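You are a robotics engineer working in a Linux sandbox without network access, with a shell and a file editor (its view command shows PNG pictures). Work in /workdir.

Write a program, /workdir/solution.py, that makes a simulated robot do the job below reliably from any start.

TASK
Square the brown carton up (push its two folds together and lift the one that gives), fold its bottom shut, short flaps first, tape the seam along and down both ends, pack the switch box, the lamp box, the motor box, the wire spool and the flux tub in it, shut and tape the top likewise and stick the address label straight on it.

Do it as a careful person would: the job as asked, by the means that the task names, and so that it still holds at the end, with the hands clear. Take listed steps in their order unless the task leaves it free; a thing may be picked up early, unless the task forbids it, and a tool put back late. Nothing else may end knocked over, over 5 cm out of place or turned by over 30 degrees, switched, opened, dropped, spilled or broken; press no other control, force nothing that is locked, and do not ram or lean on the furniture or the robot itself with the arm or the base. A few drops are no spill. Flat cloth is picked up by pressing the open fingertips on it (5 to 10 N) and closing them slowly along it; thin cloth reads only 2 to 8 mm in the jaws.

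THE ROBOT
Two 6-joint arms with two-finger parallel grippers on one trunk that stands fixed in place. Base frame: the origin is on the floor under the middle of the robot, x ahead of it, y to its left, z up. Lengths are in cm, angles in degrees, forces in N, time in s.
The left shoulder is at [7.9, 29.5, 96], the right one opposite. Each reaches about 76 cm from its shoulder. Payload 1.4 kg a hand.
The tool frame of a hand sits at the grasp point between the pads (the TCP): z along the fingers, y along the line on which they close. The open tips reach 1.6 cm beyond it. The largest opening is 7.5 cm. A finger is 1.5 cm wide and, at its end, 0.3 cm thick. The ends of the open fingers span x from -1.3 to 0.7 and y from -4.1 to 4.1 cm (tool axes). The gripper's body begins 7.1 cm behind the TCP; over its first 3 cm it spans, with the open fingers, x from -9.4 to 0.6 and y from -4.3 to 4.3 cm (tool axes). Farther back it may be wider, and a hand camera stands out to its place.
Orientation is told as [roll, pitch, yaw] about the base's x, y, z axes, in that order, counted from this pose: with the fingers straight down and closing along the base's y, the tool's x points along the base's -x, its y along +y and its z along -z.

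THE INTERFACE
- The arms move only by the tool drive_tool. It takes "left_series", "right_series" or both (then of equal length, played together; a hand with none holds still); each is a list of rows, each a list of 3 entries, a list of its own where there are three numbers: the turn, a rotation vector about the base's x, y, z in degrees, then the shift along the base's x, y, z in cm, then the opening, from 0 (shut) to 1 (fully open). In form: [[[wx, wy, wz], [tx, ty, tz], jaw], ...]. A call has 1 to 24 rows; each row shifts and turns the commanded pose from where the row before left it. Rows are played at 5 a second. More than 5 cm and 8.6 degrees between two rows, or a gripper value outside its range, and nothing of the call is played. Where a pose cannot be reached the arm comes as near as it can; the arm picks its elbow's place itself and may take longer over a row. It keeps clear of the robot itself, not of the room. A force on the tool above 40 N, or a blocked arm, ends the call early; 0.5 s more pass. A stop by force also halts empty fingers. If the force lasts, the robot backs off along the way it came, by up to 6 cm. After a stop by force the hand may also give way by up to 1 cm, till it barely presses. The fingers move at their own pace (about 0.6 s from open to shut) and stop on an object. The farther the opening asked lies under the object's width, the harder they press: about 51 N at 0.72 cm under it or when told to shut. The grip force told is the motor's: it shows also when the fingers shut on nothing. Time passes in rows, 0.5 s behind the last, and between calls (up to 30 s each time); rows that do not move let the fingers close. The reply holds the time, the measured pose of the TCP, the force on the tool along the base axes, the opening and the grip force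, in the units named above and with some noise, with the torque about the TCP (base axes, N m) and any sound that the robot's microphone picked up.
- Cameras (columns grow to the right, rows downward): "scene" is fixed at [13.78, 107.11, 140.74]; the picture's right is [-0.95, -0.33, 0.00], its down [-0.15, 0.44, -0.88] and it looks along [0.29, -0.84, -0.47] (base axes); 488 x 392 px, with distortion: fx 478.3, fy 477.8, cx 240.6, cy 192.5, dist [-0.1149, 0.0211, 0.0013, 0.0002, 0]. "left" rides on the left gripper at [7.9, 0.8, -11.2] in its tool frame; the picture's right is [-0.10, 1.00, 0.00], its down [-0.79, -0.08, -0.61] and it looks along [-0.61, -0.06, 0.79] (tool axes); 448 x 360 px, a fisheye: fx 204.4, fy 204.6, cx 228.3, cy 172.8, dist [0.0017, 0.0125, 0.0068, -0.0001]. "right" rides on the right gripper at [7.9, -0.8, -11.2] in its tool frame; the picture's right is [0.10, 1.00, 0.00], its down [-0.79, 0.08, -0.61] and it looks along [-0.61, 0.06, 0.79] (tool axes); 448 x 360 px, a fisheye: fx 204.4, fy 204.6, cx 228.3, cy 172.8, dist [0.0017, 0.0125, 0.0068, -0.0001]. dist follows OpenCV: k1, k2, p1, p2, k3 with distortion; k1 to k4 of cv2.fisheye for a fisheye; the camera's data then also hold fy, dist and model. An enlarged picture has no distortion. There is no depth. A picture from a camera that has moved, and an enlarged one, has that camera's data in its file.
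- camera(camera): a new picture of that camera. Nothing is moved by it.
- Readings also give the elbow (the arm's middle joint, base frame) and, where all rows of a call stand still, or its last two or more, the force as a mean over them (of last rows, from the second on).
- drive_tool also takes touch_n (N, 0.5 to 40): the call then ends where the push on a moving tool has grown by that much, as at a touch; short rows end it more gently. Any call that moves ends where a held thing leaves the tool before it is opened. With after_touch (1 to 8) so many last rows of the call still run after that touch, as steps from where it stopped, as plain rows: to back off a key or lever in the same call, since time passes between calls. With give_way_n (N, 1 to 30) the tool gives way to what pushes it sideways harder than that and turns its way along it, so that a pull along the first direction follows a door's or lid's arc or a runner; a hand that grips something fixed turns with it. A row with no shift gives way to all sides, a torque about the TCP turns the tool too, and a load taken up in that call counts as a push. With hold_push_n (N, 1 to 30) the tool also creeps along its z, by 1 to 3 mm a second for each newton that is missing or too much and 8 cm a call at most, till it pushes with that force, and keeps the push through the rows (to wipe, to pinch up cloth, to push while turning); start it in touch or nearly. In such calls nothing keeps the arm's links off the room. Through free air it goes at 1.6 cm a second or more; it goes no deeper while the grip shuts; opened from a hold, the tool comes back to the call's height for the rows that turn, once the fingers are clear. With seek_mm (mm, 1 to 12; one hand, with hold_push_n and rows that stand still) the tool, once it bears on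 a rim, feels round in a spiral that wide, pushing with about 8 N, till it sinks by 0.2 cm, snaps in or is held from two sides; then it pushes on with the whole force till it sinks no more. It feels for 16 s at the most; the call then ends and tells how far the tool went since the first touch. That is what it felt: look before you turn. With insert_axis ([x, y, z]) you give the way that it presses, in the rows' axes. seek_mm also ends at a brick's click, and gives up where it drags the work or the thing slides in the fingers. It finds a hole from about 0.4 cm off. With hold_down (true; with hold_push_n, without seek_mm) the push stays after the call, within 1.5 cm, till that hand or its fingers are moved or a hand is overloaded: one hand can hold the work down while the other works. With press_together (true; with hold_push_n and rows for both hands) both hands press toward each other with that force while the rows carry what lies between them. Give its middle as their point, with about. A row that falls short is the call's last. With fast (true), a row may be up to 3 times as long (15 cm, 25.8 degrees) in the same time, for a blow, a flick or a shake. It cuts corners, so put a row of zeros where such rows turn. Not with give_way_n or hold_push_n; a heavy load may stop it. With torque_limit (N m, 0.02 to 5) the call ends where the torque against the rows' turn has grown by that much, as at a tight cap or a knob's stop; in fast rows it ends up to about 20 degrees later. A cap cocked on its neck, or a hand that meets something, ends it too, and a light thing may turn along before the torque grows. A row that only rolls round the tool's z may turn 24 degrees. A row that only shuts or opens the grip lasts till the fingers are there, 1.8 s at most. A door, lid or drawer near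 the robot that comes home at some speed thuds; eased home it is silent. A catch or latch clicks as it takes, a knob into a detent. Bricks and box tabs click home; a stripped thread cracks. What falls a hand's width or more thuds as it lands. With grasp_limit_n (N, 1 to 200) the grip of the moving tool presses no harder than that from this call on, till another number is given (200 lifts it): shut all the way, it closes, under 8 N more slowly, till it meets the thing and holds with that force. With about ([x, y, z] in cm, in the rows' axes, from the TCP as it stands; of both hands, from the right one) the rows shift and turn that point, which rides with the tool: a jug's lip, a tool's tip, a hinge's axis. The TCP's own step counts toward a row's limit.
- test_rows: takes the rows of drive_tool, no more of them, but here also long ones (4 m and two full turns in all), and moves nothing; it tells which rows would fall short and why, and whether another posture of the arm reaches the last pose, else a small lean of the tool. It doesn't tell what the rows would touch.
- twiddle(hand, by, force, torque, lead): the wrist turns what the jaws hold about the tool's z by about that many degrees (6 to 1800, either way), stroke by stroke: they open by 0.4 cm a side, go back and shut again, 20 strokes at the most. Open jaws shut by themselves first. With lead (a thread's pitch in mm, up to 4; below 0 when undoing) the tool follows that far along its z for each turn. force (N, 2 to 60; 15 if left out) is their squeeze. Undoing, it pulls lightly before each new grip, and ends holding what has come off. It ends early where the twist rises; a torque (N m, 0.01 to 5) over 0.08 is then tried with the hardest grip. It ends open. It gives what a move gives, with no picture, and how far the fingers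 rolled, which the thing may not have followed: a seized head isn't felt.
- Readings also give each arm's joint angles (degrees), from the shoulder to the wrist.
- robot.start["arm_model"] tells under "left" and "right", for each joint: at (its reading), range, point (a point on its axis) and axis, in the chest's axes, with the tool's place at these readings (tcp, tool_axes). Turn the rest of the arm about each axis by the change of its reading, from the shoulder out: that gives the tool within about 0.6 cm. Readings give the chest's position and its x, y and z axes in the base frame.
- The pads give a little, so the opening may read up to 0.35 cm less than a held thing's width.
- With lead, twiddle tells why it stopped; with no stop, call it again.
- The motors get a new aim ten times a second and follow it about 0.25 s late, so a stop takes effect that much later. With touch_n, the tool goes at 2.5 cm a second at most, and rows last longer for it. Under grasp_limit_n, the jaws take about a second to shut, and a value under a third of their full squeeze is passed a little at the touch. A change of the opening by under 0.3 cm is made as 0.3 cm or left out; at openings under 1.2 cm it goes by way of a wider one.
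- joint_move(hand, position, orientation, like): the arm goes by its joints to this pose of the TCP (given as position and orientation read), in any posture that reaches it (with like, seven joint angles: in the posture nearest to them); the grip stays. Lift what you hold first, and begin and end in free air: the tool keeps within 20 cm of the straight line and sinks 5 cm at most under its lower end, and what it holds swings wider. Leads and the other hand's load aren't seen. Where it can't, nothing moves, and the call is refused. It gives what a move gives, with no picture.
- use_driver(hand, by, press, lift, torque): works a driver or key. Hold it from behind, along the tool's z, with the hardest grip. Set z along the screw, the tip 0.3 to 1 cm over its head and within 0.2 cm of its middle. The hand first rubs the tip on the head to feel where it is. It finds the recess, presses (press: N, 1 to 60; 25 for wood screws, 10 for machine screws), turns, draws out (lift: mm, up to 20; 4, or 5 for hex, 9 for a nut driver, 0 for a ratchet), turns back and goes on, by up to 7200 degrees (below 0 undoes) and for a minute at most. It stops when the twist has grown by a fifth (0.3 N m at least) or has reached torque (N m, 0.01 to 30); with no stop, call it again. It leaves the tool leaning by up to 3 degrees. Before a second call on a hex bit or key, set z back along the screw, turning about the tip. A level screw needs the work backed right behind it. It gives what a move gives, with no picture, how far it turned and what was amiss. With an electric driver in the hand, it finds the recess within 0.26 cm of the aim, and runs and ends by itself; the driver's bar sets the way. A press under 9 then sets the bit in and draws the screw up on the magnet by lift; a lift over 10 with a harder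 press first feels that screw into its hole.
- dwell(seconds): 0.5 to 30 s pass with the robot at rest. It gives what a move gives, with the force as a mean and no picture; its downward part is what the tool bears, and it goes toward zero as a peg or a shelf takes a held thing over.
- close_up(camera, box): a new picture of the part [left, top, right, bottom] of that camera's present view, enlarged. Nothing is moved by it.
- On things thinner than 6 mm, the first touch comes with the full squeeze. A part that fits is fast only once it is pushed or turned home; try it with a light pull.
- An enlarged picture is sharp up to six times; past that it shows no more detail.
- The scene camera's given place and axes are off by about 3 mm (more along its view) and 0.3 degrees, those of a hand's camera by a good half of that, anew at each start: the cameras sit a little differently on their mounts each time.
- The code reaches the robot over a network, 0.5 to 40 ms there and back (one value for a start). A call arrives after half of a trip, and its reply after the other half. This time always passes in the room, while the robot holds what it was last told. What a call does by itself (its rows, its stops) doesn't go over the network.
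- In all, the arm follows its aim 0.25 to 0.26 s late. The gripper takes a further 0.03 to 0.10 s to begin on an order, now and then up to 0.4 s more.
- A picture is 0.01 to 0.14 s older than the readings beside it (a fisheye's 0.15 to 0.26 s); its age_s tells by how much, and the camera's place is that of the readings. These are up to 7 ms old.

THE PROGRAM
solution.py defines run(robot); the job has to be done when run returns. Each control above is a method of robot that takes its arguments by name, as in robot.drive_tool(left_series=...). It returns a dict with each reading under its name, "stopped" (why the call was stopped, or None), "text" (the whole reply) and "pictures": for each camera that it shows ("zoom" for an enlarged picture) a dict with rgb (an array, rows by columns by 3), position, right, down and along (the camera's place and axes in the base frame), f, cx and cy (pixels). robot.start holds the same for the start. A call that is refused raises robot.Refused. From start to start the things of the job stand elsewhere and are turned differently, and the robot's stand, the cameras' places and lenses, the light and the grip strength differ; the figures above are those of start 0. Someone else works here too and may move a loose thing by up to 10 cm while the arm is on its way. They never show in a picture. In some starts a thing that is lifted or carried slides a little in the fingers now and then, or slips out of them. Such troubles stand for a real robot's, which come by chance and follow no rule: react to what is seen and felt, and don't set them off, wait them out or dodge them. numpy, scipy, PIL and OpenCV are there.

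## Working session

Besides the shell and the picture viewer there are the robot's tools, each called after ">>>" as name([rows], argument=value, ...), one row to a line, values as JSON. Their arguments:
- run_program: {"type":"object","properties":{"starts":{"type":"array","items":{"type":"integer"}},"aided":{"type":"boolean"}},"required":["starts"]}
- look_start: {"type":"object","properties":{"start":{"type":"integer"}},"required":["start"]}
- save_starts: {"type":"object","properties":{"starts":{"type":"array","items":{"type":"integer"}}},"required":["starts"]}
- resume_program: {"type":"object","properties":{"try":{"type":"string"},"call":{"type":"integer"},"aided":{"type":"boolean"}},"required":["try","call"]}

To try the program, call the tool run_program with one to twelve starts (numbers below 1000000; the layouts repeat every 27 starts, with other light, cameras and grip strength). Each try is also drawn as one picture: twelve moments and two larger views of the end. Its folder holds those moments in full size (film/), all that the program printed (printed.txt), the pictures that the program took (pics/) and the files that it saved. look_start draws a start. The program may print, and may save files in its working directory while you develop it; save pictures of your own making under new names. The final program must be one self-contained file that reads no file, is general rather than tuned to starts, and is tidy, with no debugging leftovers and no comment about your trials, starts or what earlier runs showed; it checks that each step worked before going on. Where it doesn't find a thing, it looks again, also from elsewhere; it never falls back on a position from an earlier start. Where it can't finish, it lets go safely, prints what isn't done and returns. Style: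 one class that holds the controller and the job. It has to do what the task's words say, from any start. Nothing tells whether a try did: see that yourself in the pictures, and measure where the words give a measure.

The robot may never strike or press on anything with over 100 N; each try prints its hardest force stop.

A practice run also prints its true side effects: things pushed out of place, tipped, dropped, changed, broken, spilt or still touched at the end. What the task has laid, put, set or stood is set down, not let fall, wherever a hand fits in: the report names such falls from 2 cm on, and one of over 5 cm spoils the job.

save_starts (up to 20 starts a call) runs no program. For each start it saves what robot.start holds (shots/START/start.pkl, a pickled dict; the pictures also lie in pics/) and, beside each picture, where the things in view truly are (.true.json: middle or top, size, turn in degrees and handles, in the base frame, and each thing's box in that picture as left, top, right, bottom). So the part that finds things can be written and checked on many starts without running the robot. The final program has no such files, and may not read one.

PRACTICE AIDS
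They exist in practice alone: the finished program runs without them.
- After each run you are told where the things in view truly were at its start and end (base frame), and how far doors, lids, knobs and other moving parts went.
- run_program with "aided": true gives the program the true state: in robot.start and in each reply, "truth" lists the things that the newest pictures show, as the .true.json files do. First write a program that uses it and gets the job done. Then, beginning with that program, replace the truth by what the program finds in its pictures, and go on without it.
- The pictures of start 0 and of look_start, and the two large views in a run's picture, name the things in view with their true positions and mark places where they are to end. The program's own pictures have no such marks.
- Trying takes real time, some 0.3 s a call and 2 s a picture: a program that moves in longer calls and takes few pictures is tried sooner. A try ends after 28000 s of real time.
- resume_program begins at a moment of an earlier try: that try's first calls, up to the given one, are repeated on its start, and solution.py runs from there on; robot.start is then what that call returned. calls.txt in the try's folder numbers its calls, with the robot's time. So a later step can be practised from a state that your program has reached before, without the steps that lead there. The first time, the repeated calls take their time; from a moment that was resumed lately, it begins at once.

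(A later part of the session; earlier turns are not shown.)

```bash
cd /workdir; ls; wc -l dev/*.py; cat dev/base.py dev/bot.py dev/tbot.py
```

```text
dev
gun1.pkl
lay.py
lock
m.png
mont.py
pics
runs
shots
solution.py
start0
state
t.py
t10.py
t2.py
t9.py
  168 dev/base.py
  100 dev/bot.py
   14 dev/box.py
  271 dev/job.py
   84 dev/plan.py
   49 dev/sfm.py
  104 dev/tbot.py
  790 total
import numpy as np, cv2
from scipy.spatial.transform import Rotation as Rot
np.set_printoptions(precision=2, suppress=True, linewidth=200)
R0 = np.diag([-1.0, 1.0, -1.0])
X, Y, Z = np.eye(3)
def rot(axis, deg):
    axis = np.asarray(axis, float)
    return Rot.from_rotvec(axis / np.linalg.norm(axis) * np.radians(deg)).as_matrix()
def rpy(r, p, y):
    return Rot.from_euler('xyz', [r, p, y], degrees=True).as_matrix() @ R0
def to_rpy(R):
    return Rot.from_matrix(R[:3, :3] @ R0).as_euler('xyz', degrees=True)
def pose(p, R=np.eye(3)):
    T = np.eye(4); T[:3, :3] = R; T[:3, 3] = p
    return T
def inv(T):
    return pose(-T[:3, :3].T @ T[:3, 3], T[:3, :3].T)
def rvec(R):
    return np.degrees(Rot.from_matrix(R[:3, :3]).as_rotvec())
def rmat(v):
    return Rot.from_rotvec(np.radians(v)).as_matrix()
def unit(v):
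    v = np.asarray(v, float); return v / np.linalg.norm(v)
def app(T, p):
    return np.asarray(p, float) @ T[:3, :3].T + T[:3, 3]
def blend(A, B, s):
    return pose(A[:3, 3] + s * (B[:3, 3] - A[:3, 3]), rmat(s * rvec(B[:3, :3] @ A[:3, :3].T)) @ A[:3, :3])
def shifted(T, d):
    return pose(T[:3, 3] + np.asarray(d, float), T[:3, :3])
def tool(z, y):
    """orientation with fingers along z and closing (about) along y"""
    z = unit(z); x = unit(np.cross(y, z)); return np.column_stack([x, np.cross(z, x), z])

class Kin:
    def __init__(s, model, chest=(0, 0, 96.0)):
        idx = [0, 1, 3, 4, 5, 6]
        s.at = np.array(model['at'])[idx]; s.rng = np.array(model['range'])[idx]
        s.pt = np.array(model['point'])[idx] + chest; s.ax = np.array([unit(a) for a in np.array(model['axis'])[idx]])
        u, _, v = np.linalg.svd(np.array(model['tool_axes']).T)
        s.T0 = pose(np.array(model['tcp']) + chest, u @ v)
    def frames(s, q):
        T = np.eye(4); out = []
        for i in range(6):
            R = rmat(s.ax[i] * (q[i] - s.at[i]))
            T = T @ pose(s.pt[i] - R @ s.pt[i], R); out.append(T)
        return out
    def fk(s, q):
        return s.frames(q)[-1] @ s.T0
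    def jac(s, q):
        F = s.frames(q); T = F[-1] @ s.T0; J = np.zeros((6, 6))
        for i in range(6):
            a = F[i][:3, :3] @ s.ax[i]; p = app(F[i], s.pt[i])
            J[:3, i] = np.cross(a, T[:3, 3] - p) * np.pi / 180; J[3:, i] = a
        return T, J
    def ik(s, T, q0=None):
        q = np.array(s.at if q0 is None else q0, float); w = np.array([1, 1, 1, .3, .3, .3])
        for _ in range(60):
            C, J = s.jac(q)
            e = np.r_[T[:3, 3] - C[:3, 3], rvec(T[:3, :3] @ C[:3, :3].T)] * w
            if np.linalg.norm(e) < 1e-3: break
            J = J * w[:, None]
            dq = np.linalg.solve(J.T @ J + 1e-4 * np.eye(6), J.T @ e)
            q = np.clip(q + dq * min(1, 20 / np.abs(dq).max()), s.rng[:, 0], s.rng[:, 1])
        return q, np.linalg.norm(e)

class Cam:
    def __init__(s, d, T=None):
        s.rgb = d.get('rgb'); s.f = d['f']; s.fy = d.get('fy', d['f']); s.cx = d['cx']; s.cy = d['cy']
        s.model = d.get('model'); s.dist = np.array(d.get('dist', [0] * 5), float)
        if T is None:
            u, _, v = np.linalg.svd(np.column_stack([d['right'], d['down'], d['along']]))
            T = pose(d['position'], u @ v)
        s.T = T
    def project(s, P):
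        p = app(inv(s.T), P); k = s.dist
        if s.model == 'fisheye':
            r = np.hypot(p[..., 0], p[..., 1]) + 1e-9; t = np.arctan2(r, p[..., 2]); t2 = t * t
            g = t * (1 + t2 * (k[0] + t2 * (k[1] + t2 * (k[2] + t2 * k[3])))) / r
            x, y = p[..., 0] * g, p[..., 1] * g
        else:
            z = np.maximum(p[..., 2], 1e-3); x, y = p[..., 0] / z, p[..., 1] / z
            if s.model == 'radial':
                r2 = np.minimum(x * x + y * y, 1.2); g = 1 + r2 * (k[0] + r2 * (k[1] + r2 * k[4]))
                x, y = x * g + 2 * k[2] * x * y + k[3] * (r2 + 2 * x * x), y * g + k[2] * (r2 + 2 * y * y) + 2 * k[3] * x * y
        return np.stack([s.f * x + s.cx, s.fy * y + s.cy], -1)
    def rays(s, uv):
        uv = np.asarray(uv, float); x = (uv[..., 0] - s.cx) / s.f; y = (uv[..., 1] - s.cy) / s.fy; k = s.dist
        if s.model == 'fisheye':
            rd = np.hypot(x, y) + 1e-9; t = rd.copy()
            for _ in range(12):
                t2 = t * t
                t = t - (t * (1 + t2 * (k[0] + t2 * (k[1] + t2 * (k[2] + t2 * k[3])))) - rd) / (1 + t2 * (3 * k[0] + t2 * (5 * k[1] + t2 * (7 * k[2] + t2 * 9 * k[3]))))
            d = np.stack([x / rd * np.sin(t), y / rd * np.sin(t), np.cos(t)], -1)
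        else:
            if s.model == 'radial':
                x0, y0 = x, y
                for _ in range(12):
                    r2 = x * x + y * y; g = 1 + r2 * (k[0] + r2 * (k[1] + r2 * k[4]))
                    x, y = (x0 - 2 * k[2] * x * y - k[3] * (r2 + 2 * x * x)) / g, (y0 - k[2] * (r2 + 2 * y * y) - 2 * k[3] * x * y) / g
            d = np.stack([x, y, np.ones_like(x)], -1); d /= np.linalg.norm(d, axis=-1, keepdims=True)
        return d @ s.T[:3, :3].T
    def on_plane(s, uv, z):
        d = s.rays(uv); o = s.T[:3, 3]
        return o + d * ((z - o[2]) / d[..., 2])[..., None]
    def ortho(s, x0, x1, y0, y1, z, res=0.2):
        xs = np.arange(x1, x0, -res); ys = np.arange(y1, y0, -res)
        P = np.stack(np.broadcast_arrays(xs[:, None], ys[None, :], z), -1)
        uv = s.project(P).astype(np.float32)
        return cv2.remap(s.rgb, uv[..., 0], uv[..., 1], cv2.INTER_LINEAR)
def load_cam(png):
    import json
    from PIL import Image
    d = json.load(open(png[:-4] + '.json')); d['rgb'] = np.array(Image.open(png).convert('RGB'))
    return Cam(d)

LIM = np.array([[-148, 173], [-88, 118], [2, 175], [-88, 88], [2, 178], [-118, 118]], float)
L1, L2, L3, BEND = 26.4, 25.22, 7.41, 13.75
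WRIST = np.array([-4.4, 0, -16.62])
SIDE = {'left': 1, 'right': -1}
def chain(h, q):
    """points along the arm (shoulder, elbow, wrist pitch, wrist) and the tool pose"""
    sg = SIDE[h]; Rb = rot(Z, -sg * q[0])
    P0 = np.array([6, 30 * sg, 96.0]) + Rb @ [2, 0, 0]
    P1 = P0 + Rb @ rot(Y, q[1]) @ Z * L1
    P2 = P1 + Rb @ rot(Y, q[1] + q[2] - BEND) @ Z * L2
    Rd = Rb @ rot(Y, q[1] + q[2] + q[3])
    P3 = P2 + Rd @ Z * L3
    R = Rd @ rot(X, -sg * (q[4] - 90)) @ rot(Z, -sg * q[5])
    return np.array([P0, P1, P2, P3]), pose(P3 - R @ WRIST, R)
def ik(h, T):
    """joint angles and the margin (deg) to the nearest limit; negative when out of reach"""
    sg = SIDE[h]; R = T[:3, :3]; W = T[:3, 3] + R @ WRIST - [6, 30 * sg, 96.0]
    az = np.arctan2(W[1], W[0]); c, s = np.cos(az), np.sin(az)
    M = np.array([[c, s, 0], [-s, c, 0], [0, 0, 1]]) @ R
    pitch = np.arctan2(M[0, 2], M[2, 2])
    if pitch < -1: pitch += 2 * np.pi
    side = -np.arcsin(np.clip(M[1, 2], -1, 1)); roll = np.arctan2(M[1, 0], M[1, 1])
    r = np.hypot(W[0], W[1]) - 2 - L3 * np.sin(pitch); z = W[2] - L3 * np.cos(pitch); D = np.hypot(r, z)
    e = np.arccos(np.clip((D * D - L1 * L1 - L2 * L2) / (2 * L1 * L2), -1, 1))
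    a2 = np.arctan2(r, z) - np.arctan2(L2 * np.sin(e), L1 + L2 * np.cos(e))
    q = np.degrees([-sg * az, a2, e, 0, -sg * side, -sg * roll]) + [0, 0, BEND, 0, 90, 0]
    q[3] = np.degrees(pitch) - q[1] - q[2]
    return q, min(np.min(q - LIM[:, 0]), np.min(LIM[:, 1] - q), 4 * (L1 + L2 - D))
def torques(h, q):
    P, T = chain(h, q); sg = SIDE[h]; n = rot(Z, -sg * q[0]) @ Y
    ms = [((P[0] + P[1]) / 2, 1.2), ((P[1] + P[2]) / 2, 1.0), ((P[2] + P[3]) / 2, .45), (app(T, [-4, 0, -11]), 1.1)]
    t = np.zeros(6)
    for j in (1, 2, 3): t[j] = sum(np.cross(p - P[j - 1], [0, 0, -m * .098]) @ n for p, m in ms[j - 1:])
    a5 = -sg * np.cross(n, unit(P[3] - P[2])); t[4] = np.cross(ms[3][0] - P[3], [0, 0, -1.1 * .098]) @ a5
    return t
def jac(h, q):
    """rows: joints; columns: TCP shift (cm/rad) and turn"""
    P, T = chain(h, q); sg = SIDE[h]; n = rot(Z, -sg * q[0]) @ Y
    axes = [-sg * Z, n, n, n, -sg * np.cross(n, unit(P[3] - P[2])), -sg * T[:3, 2]]
    pts = [np.array([6, 30 * sg, 96.0]), P[0], P[1], P[2], P[3], P[3]]
    return np.array([np.r_[np.cross(a, T[:3, 3] - p), a] for a, p in zip(axes, pts)])
def hand_points(h, T, w=7.5):
    """points on the hand's and wrist's hull, base frame"""
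    sg = SIDE[h]; P = []
    for s in (-1, 1):
        for x, z, t in ((.5, 1.85, .3), (-.8, 1.85, .3), (-2.6, 0, .5), (.6, -.7, .6), (-4, -1.9, 1), (-6, -3.9, 1.7), (.6, -3, 1.4), (-8, -5, 2.2), (-10.2, -5.8, 2.3), (.6, -5.5, 2.3), (-5, -5.5, 2.3)):
            P += [(x, s * w / 2, z), (x, s * (w / 2 + t), z)]
        P += [(x, s * 4.3, z) for x in (-9.4, -4.4, .6) for z in (-6.4, -8.6)]
    P += [(-4.4 + 2.9 * np.cos(a), 2.9 * np.sin(a), z) for a in np.arange(8) * np.pi / 4 for z in (-11, -15, -19)]
    P += [(x, y + sg, z) for x in (7.3, 9.9) for y in (-1.4, 1.4) for z in (-10.6, -13.4)] + [(3, sg, -11), (5, sg, -12)]
    P = app(T, np.array(P)); q = ik(h, T)[0]; C, _ = chain(h, q); n = rot(Z, -sg * q[0]) @ Y; d = unit(C[3] - C[2]); o = np.cross(d, n)
    M = [C[3] + o * a + n * b + d * c for a in (3, 7) for b in (-2.9, 2.9) for c in (-4.4, 3.1)]
    return np.vstack([P, M])
from base import *
import pickle
H = ('left', 'right')
import os, atexit, hashlib
class Spy:
    def __init__(s, robot, bot): s.robot = robot; s.bot = bot
    def __getattr__(s, k):
        f = getattr(s.robot, k)
        if not callable(f): return f
        def call(**kw): s.bot.dump(); return f(**kw)
        return call
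class Bot:
    def key(s): return '/workdir/state/' + hashlib.md5(repr([round(s.now['time_s'], 1)] + [list(s.now[h + '_position']) for h in H]).encode()).hexdigest()[:12]
    def dump(s): pickle.dump(dict({k: getattr(s, k) for k in ('cmd', 'jaw', 'gun', 'truth', 'memo') if hasattr(s, k)}, at={h: s.at(h) for h in H}, t=s.now['time_s']), open(s.key(), 'wb'))
    def resync(s, *hands):
        for h in hands or H:
            s.take(s.r.joint_move(hand=h, position=list(s.now[h + '_position']), orientation=list(s.now[h + '_orientation']))) if not setattr(s, '_T', s.at(h)) else 0; s.cmd[h] = s._T
    def __init__(s, robot):
        s.r = Spy(robot, s); s.memo = {}; s.now = dict(robot.start); s.truth = {}; s.n = 0
        s.kin = {h: Kin(pickle.load(open('/workdir/shots/0/start.pkl', 'rb'))['arm_model'][h]) for h in H}
        s.take(robot.start, count=False)
        s.cmd = {h: s.at(h) for h in H}
        s.jaw = {h: min(1.0, s.now[h + '_width'] / 7.5) if s.now[h + '_gripper_force'] < 5 else 0.0 for h in H}
        if os.path.exists(s.key()) and s.now['time_s'] > 0: s.__dict__.update({a: v for a, v in pickle.load(open(s.key(), 'rb')).items() if a not in ('at', 't')})
        elif s.now['time_s'] > 0:
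            import glob
            fs = sorted(glob.glob('/workdir/state/*'), key=os.path.getmtime)[::-1]; D = [pickle.load(open(f, 'rb')) for f in fs]
            cost = [sum(np.linalg.norm(d.get('at', d['cmd'])[h][:3, 3] - s.at(h)[:3, 3]) for h in H) + abs(d.get('t', s.now['time_s']) - s.now['time_s']) for d in D]
            k = int(np.argmin(cost)) if 'at' in D[0] else 0; print('STATE nearest', k, cost[k]); s.__dict__.update({a: v for a, v in D[k].items() if a not in ('at', 't')})
    def take(s, r, count=True):
        s.n += count
        s.now.update(r)
        for t in r.get('truth', []) or []: s.truth[t['name']] = t
        return r
    def at(s, h):
        return pose(s.now[h + '_position'], rpy(*s.now[h + '_orientation']))
    def q(s, h):
        return np.array(s.now[h + '_joint angles'])[[0, 1, 3, 4, 5, 6]]
    def F(s, h):
        return np.array(s.now[h + '_contact_force'])
    def show(s, tag='', hands=H):
        for h in hands:
            A = s.at(h); C = s.cmd[h]
            print('#%d t%.1f' % (s.n, s.now['time_s']), tag, h[0], 'p', A[:3, 3].round(1), 'rpy', to_rpy(A).round(0), 'err', (A[:3, 3] - C[:3, 3]).round(1), rvec(A[:3, :3] @ C[:3, :3].T).round(1), 'F', s.F(h), 'w', s.now[h + '_width'], s.now['stopped'] or '')
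    def path(s, left=None, right=None, jaws=None, step=3.0, turn=7.0, hold=0, verbose=True, **kw):
        """lists of poses (equal length) for each hand"""
        ways = {h: w if isinstance(w, list) else [w] for h, w in (('left', left), ('right', right)) if w is not None}
        jaws = jaws or {}
        for h in jaws:
            s.jaw[h] = jaws[h]
            if h not in ways: ways[h] = [s.cmd[h]] * max([1] + [len(w) for w in ways.values()])
        N = max(len(w) for w in ways.values())
        seq = {h: [s.cmd[h]] for h in ways}
        for k in range(N):
            tgt = {h: w[min(k, len(w) - 1)] for h, w in ways.items()}; frm = {h: seq[h][-1] for h in ways}
            n = max(1, *[int(np.ceil(max(np.linalg.norm(tgt[h][:3, 3] - frm[h][:3, 3]) / step, np.linalg.norm(rvec(tgt[h][:3, :3] @ frm[h][:3, :3].T)) / turn) - 1e-6)) for h in ways])
            for h in ways: seq[h] += [blend(frm[h], tgt[h], (i + 1) / n) for i in range(n)]
        for h in ways: seq[h] += [seq[h][-1]] * hold
        M = len(next(iter(seq.values()))) - 1
        for a in range(0, M, 24):
            b = min(M, a + 24)
            args = {h + '_series': [[rvec(q[i + 1][:3, :3] @ q[i][:3, :3].T).tolist(), (q[i + 1][:3, 3] - q[i][:3, 3]).tolist(), float(s.jaw[h])] for i in range(a, b)] for h, q in seq.items()}
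            r = s.take(s.r.drive_tool(**args, **kw))
            for h in ways: s.cmd[h] = seq[h][b]
            if getattr(s, 'loud', 0): print(r['text'][:1500].split('truth')[0])
            short = [l for l in r['text'].split('\n') if 'out of reach' in l]
            if short:
                print('   SHORT', short); k = a + int(short[0].split('row ')[1].split()[0].strip(',;:'))
                for h in ways: s.cmd[h] = s.at(h) if any(l.startswith(h) for l in short) else seq[h][k]
                break
            if r['stopped']:
                for h in ways: s.cmd[h] = s.at(h)
                break
        if verbose: s.show(hands=list(ways))
        return r
    def go(s, h, T, jaw=None, **kw):
        return s.path(**{h: T}, jaws=None if jaw is None else {h: jaw}, **kw)
    def grip(s, h, jaw, **kw):
        return s.path(jaws={h: jaw}, hold=3, **kw)
    def pic(s, c):
        r = s.take(s.r.camera(camera=c)); return Cam(r['pictures'][c])
    def zoom(s, c, box):
        r = s.take(s.r.close_up(camera=c, box=[float(b) for b in box])); return Cam(r['pictures']['zoom'])
    def watch(s, p, size=40.0):
        """enlarged scene picture round a point"""
        if not hasattr(s, 'scene'):
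            s.scene = Cam(s.r.start['pictures']['scene']) if 'scene' in s.r.start.get('pictures', {}) else s.pic('scene')
        u, v = s.scene.project(np.array(p, float)); d = np.linalg.norm(s.scene.T[:3, 3] - p)
        w = min(244, s.scene.f * size / d / 2); hh = w * 392 / 488
        u = np.clip(u, w, 488 - w); v = np.clip(v, hh, 392 - hh)
        return s.zoom('scene', [u - w, v - hh, u + w, v + hh])
    def T(s, name):
        t = s.truth[name]; return np.array(t['centre']), t['yaw']
    def joint_way(s, h, T):
        a = ik(h, s.cmd[h])[0]; b, m = ik(h, T)
        if m < 0: print('SWING beyond limit', h, b.round(0), round(m, 1)); b = np.clip(b, LIM[:, 0] + 1, LIM[:, 1] - 1)
        n = int(np.abs(b - a).max() / 4) + 1
        return [chain(h, a + (b - a) * (i + 1) / n)[1] for i in range(n)]
    def swing(s, h, T, **kw):
        return s.path(**{h: s.joint_way(h, T)}, step=4.5, turn=8, **kw)
from bot import *
import os, time
class Err:
    """true pose <-> read pose"""
    def __init__(s, h, x):
        k = 0 if h == 'left' else 6; s.h = h
        s.off = x[k:k + 6]; s.comp = np.array([0, .045, 0, .3, .3, 0]); s.off = s.off + np.array([0, 0, 5.4 * x[14], 0, 0, 0]); s.play = np.array([0, 0, 0, .09, .1, 0])
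        g = x[48 + k:54 + k]; B = pose([6, 30 * SIDE[h], 90]); s.B = B @ pose(g[:3], rmat(g[3:])) @ inv(B)
        e = x[30 + k:36 + k]; s.mount = pose(e[:3], rmat(e[3:]))
    def d(s, q):
        t = torques(s.h, q); return s.off + s.comp * t + s.play * np.tanh(t / .05)
    def true(s, T):
        q = ik(s.h, T)[0]; return s.B @ chain(s.h, q + s.d(q))[1] @ inv(chain(s.h, q)[1]) @ T
    def read(s, T):
        U = inv(s.B) @ T; q = ik(s.h, U)[0]; return chain(s.h, q - s.d(q))[1] @ inv(chain(s.h, q)[1]) @ U
def variant():
    for k in range(99):
        try:
            os.close(os.open('/workdir/lock/%d' % k, os.O_CREAT | os.O_EXCL)); print('variant', k); return k
        except FileExistsError: pass
class TBot(Bot):
    def __init__(s, robot, start=1):
        Bot.__init__(s, robot)
        x = pickle.load(open('/workdir/runs/007_start%d/T2.pkl' % start, 'rb'))[0]
        s.err = {h: Err(h, x) for h in H}; s.log = []
    def tat(s, h): return s.err[h].true(s.at(h))
    def tcmd(s, h): return s.err[h].true(s.cmd[h])
    def show(s, tag='', hands=H):
        for h in hands:
            A = s.tat(h); C = s.tcmd(h)
            print('#%d t%.0f' % (s.n, s.now['time_s']), tag, h[0], A[:3, 3].round(1), to_rpy(A).round(0), 'e', (A[:3, 3] - C[:3, 3]).round(1), rvec(A[:3, :3] @ C[:3, :3].T).round(0), 'F', s.F(h), 'w', s.now[h + '_width'], s.now['stopped'] or '')
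    def mv(s, left=None, right=None, **kw):
        w = {h: [s.err[h].read(T) for T in (v if isinstance(v, list) else [v])] for h, v in (('left', left), ('right', right)) if v is not None}
        for h in w:
            for T in w[h]:
                q, m = ik(h, T)
                if m < 0: print('UNREACHABLE', h, T[:3, 3], to_rpy(T), q.round(0), round(m, 1)); break
        return s.path(**w, **kw)
    def sw(s, left=None, right=None, **kw):
        w = {h: s.joint_way(h, s.err[h].read(v)) for h, v in (('left', left), ('right', right)) if v is not None}
        return s.path(**w, step=4.5, turn=8, **kw)
    def rel(s, h, d, **kw): return s.mv(**{h: shifted(s.tcmd(h), d)}, **kw)
    def cam(s, h, box=None):
        c = s.pic(h) if box is None else s.zoom(h, box)
        c.T = s.tat(h) @ inv(s.at(h)) @ c.T @ s.err[h].mount
        s.log.append((h, c, s.tat(h), dict(s.truth))); return c
    def see(s, p, size=45):
        c = s.watch(np.array(p, float), size); s.log.append(('scene', c, {h: s.tat(h) for h in H}, dict(s.truth))); return c
    def save(s): pickle.dump(s.log, open('log.pkl', 'wb'))
    def carton(s):
        t = {k: v for k, v in ((t['name'], t) for t in s.now.get('truth', []))}
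        c = t.get('brown carton', {})
        print('   carton', c.get('centre'), c.get('yaw'), c.get('tilt'), ' '.join('%s=%.0f' % (''.join(w[0] for w in k.split()[2:]), v['now']) for k, v in sorted(t.items()) if 'now' in v))
def tip(p, R, off=(-0.3, 0, 1.6)):
    return pose(np.asarray(p, float) - R @ np.asarray(off, float), R)
ROLLER = np.array([14.1, -5.0, 0])
def grasp_in_gun(alpha, gx=-7.5, gz=-0.5, flip=False):
    a = np.radians(alpha)
    return pose([gx, -1.85, gz], tool([np.cos(a), 0, -np.sin(a)], -Y if flip else Y))
def gun_at(p, u, up, beta):
    """gun pose with the roller's middle at p, travelling along u on a face with normal up, handle leaning ahead by beta"""
    b = np.radians(beta); n = -up * np.cos(b) - u * np.sin(b); a = np.cross(up, u)
    R = np.column_stack([n, np.cross(a, n), a]); return pose(p - R @ ROLLER, R)
def settle(b, h, T, tol=.15, n=3):
    for _ in range(n):
        A = b.tat(h); d = T[:3, 3] - A[:3, 3]; r = rvec(T[:3, :3] @ A[:3, :3].T)
        if np.linalg.norm(d) < tol and np.linalg.norm(r) < .7: break
        C = b.tcmd(h); b.mv(**{h: pose(C[:3, 3] + np.clip(d, -1, 1), rmat(np.clip(r, -4, 4)) @ C[:3, :3])}, verbose=False)
    print('   settled', h, (b.tat(h)[:3, 3] - T[:3, 3]).round(2))
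def look_pose(h, eye, target):
    """a reachable tool pose whose camera at eye looks at target"""
    sg = SIDE[h]; M = pose([7.9, .8 * sg, -11.2], np.column_stack([unit([-.1 * sg, 1, 0]), np.cross(unit([-.61, -.06 * sg, .79]), unit([-.1 * sg, 1, 0])), unit([-.61, -.06 * sg, .79])]))
    u, _, v = np.linalg.svd(M[:3, :3]); M[:3, :3] = u @ v
    d = unit(np.array(target, float) - eye); best = None
    for a in range(0, 360, 10):
        for up in (15, 25):
            T = pose(eye, rot(d, a) @ tool(d, np.cross(d, Z) + 1e-3) @ rot(X, -up)) @ inv(M); m = min(ik(h, T)[1], 3 * (min(app(T, [[0, 0, 2], [-10, 0, -6], [-14, 0, -17]])[:, 2]) - 80))
            if best is None or m > best[0]: best = (m, T)
    return best[1]
def gun_pose(b):
    p, yaw = b.T('blue tape gun'); return pose(p, rot(Z, yaw))
def zoom_on(b, h, p, size):
    c = b.cam(h); u, v = c.project(np.array(p, float)); w = min(150, c.f * size / np.linalg.norm(c.T[:3, 3] - p) / 2); hh = w * .8
    u = np.clip(u, w, 448 - w); v = np.clip(v, hh, 360 - hh)
    return b.cam(h, [u - w, v - hh, u + w, v + hh])
KQ = np.array([80, 80, 80, 10, 10, 10.])
def loaded(h, T, f, at=None):
    """command that holds the tool at T while it exerts f (N) at the point at"""
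    q = ik(h, T)[0]; f = np.asarray(f, float); w = np.r_[f, np.zeros(3) if at is None else np.cross(at - T[:3, 3], f)]
    return chain(h, q + np.degrees(jac(h, q) @ w / 100 / KQ))[1]
def rec(b):
    if not hasattr(b, 'data'): b.data = []
    for h in H: b.data.append((h, b.at(h), b.cmd[h], b.F(h), np.array(b.now[h + '_wrist_torque'])))
    pickle.dump(b.data, open('data.pkl', 'wb'))
def walls(b):
    t = {t['name']: t for t in b.now.get('truth', [])}; c = t.get('brown carton', {})
    print('   carton', c.get('centre'), c.get('yaw'), c.get('tilt'), ' '.join('%s=%.1f' % (''.join(w[0] for w in k.split()[2:]), v['now']) for k, v in sorted(t.items()) if 'now' in v))
def gun_cmd(G, g, f=np.zeros(3), h='right'):
    """command that holds the gun at G while its roller exerts f"""
    T = G @ g; q = ik(h, T)[0]; c = app(G, [0, 0, 0]); p = app(G, ROLLER); f = np.asarray(f, float)
    w = np.r_[Z * 4.5, np.cross(c - T[:3, 3], Z * 4.5)] + np.r_[f, np.cross(p - T[:3, 3], f)]
    return chain(h, q + np.degrees(jac(h, q) @ w / 100 / KQ))[1]
def sounds(b):
    return [l for l in b.now['text'].split('\n') if 'sound' in l.lower() or 'heard' in l.lower()]
```

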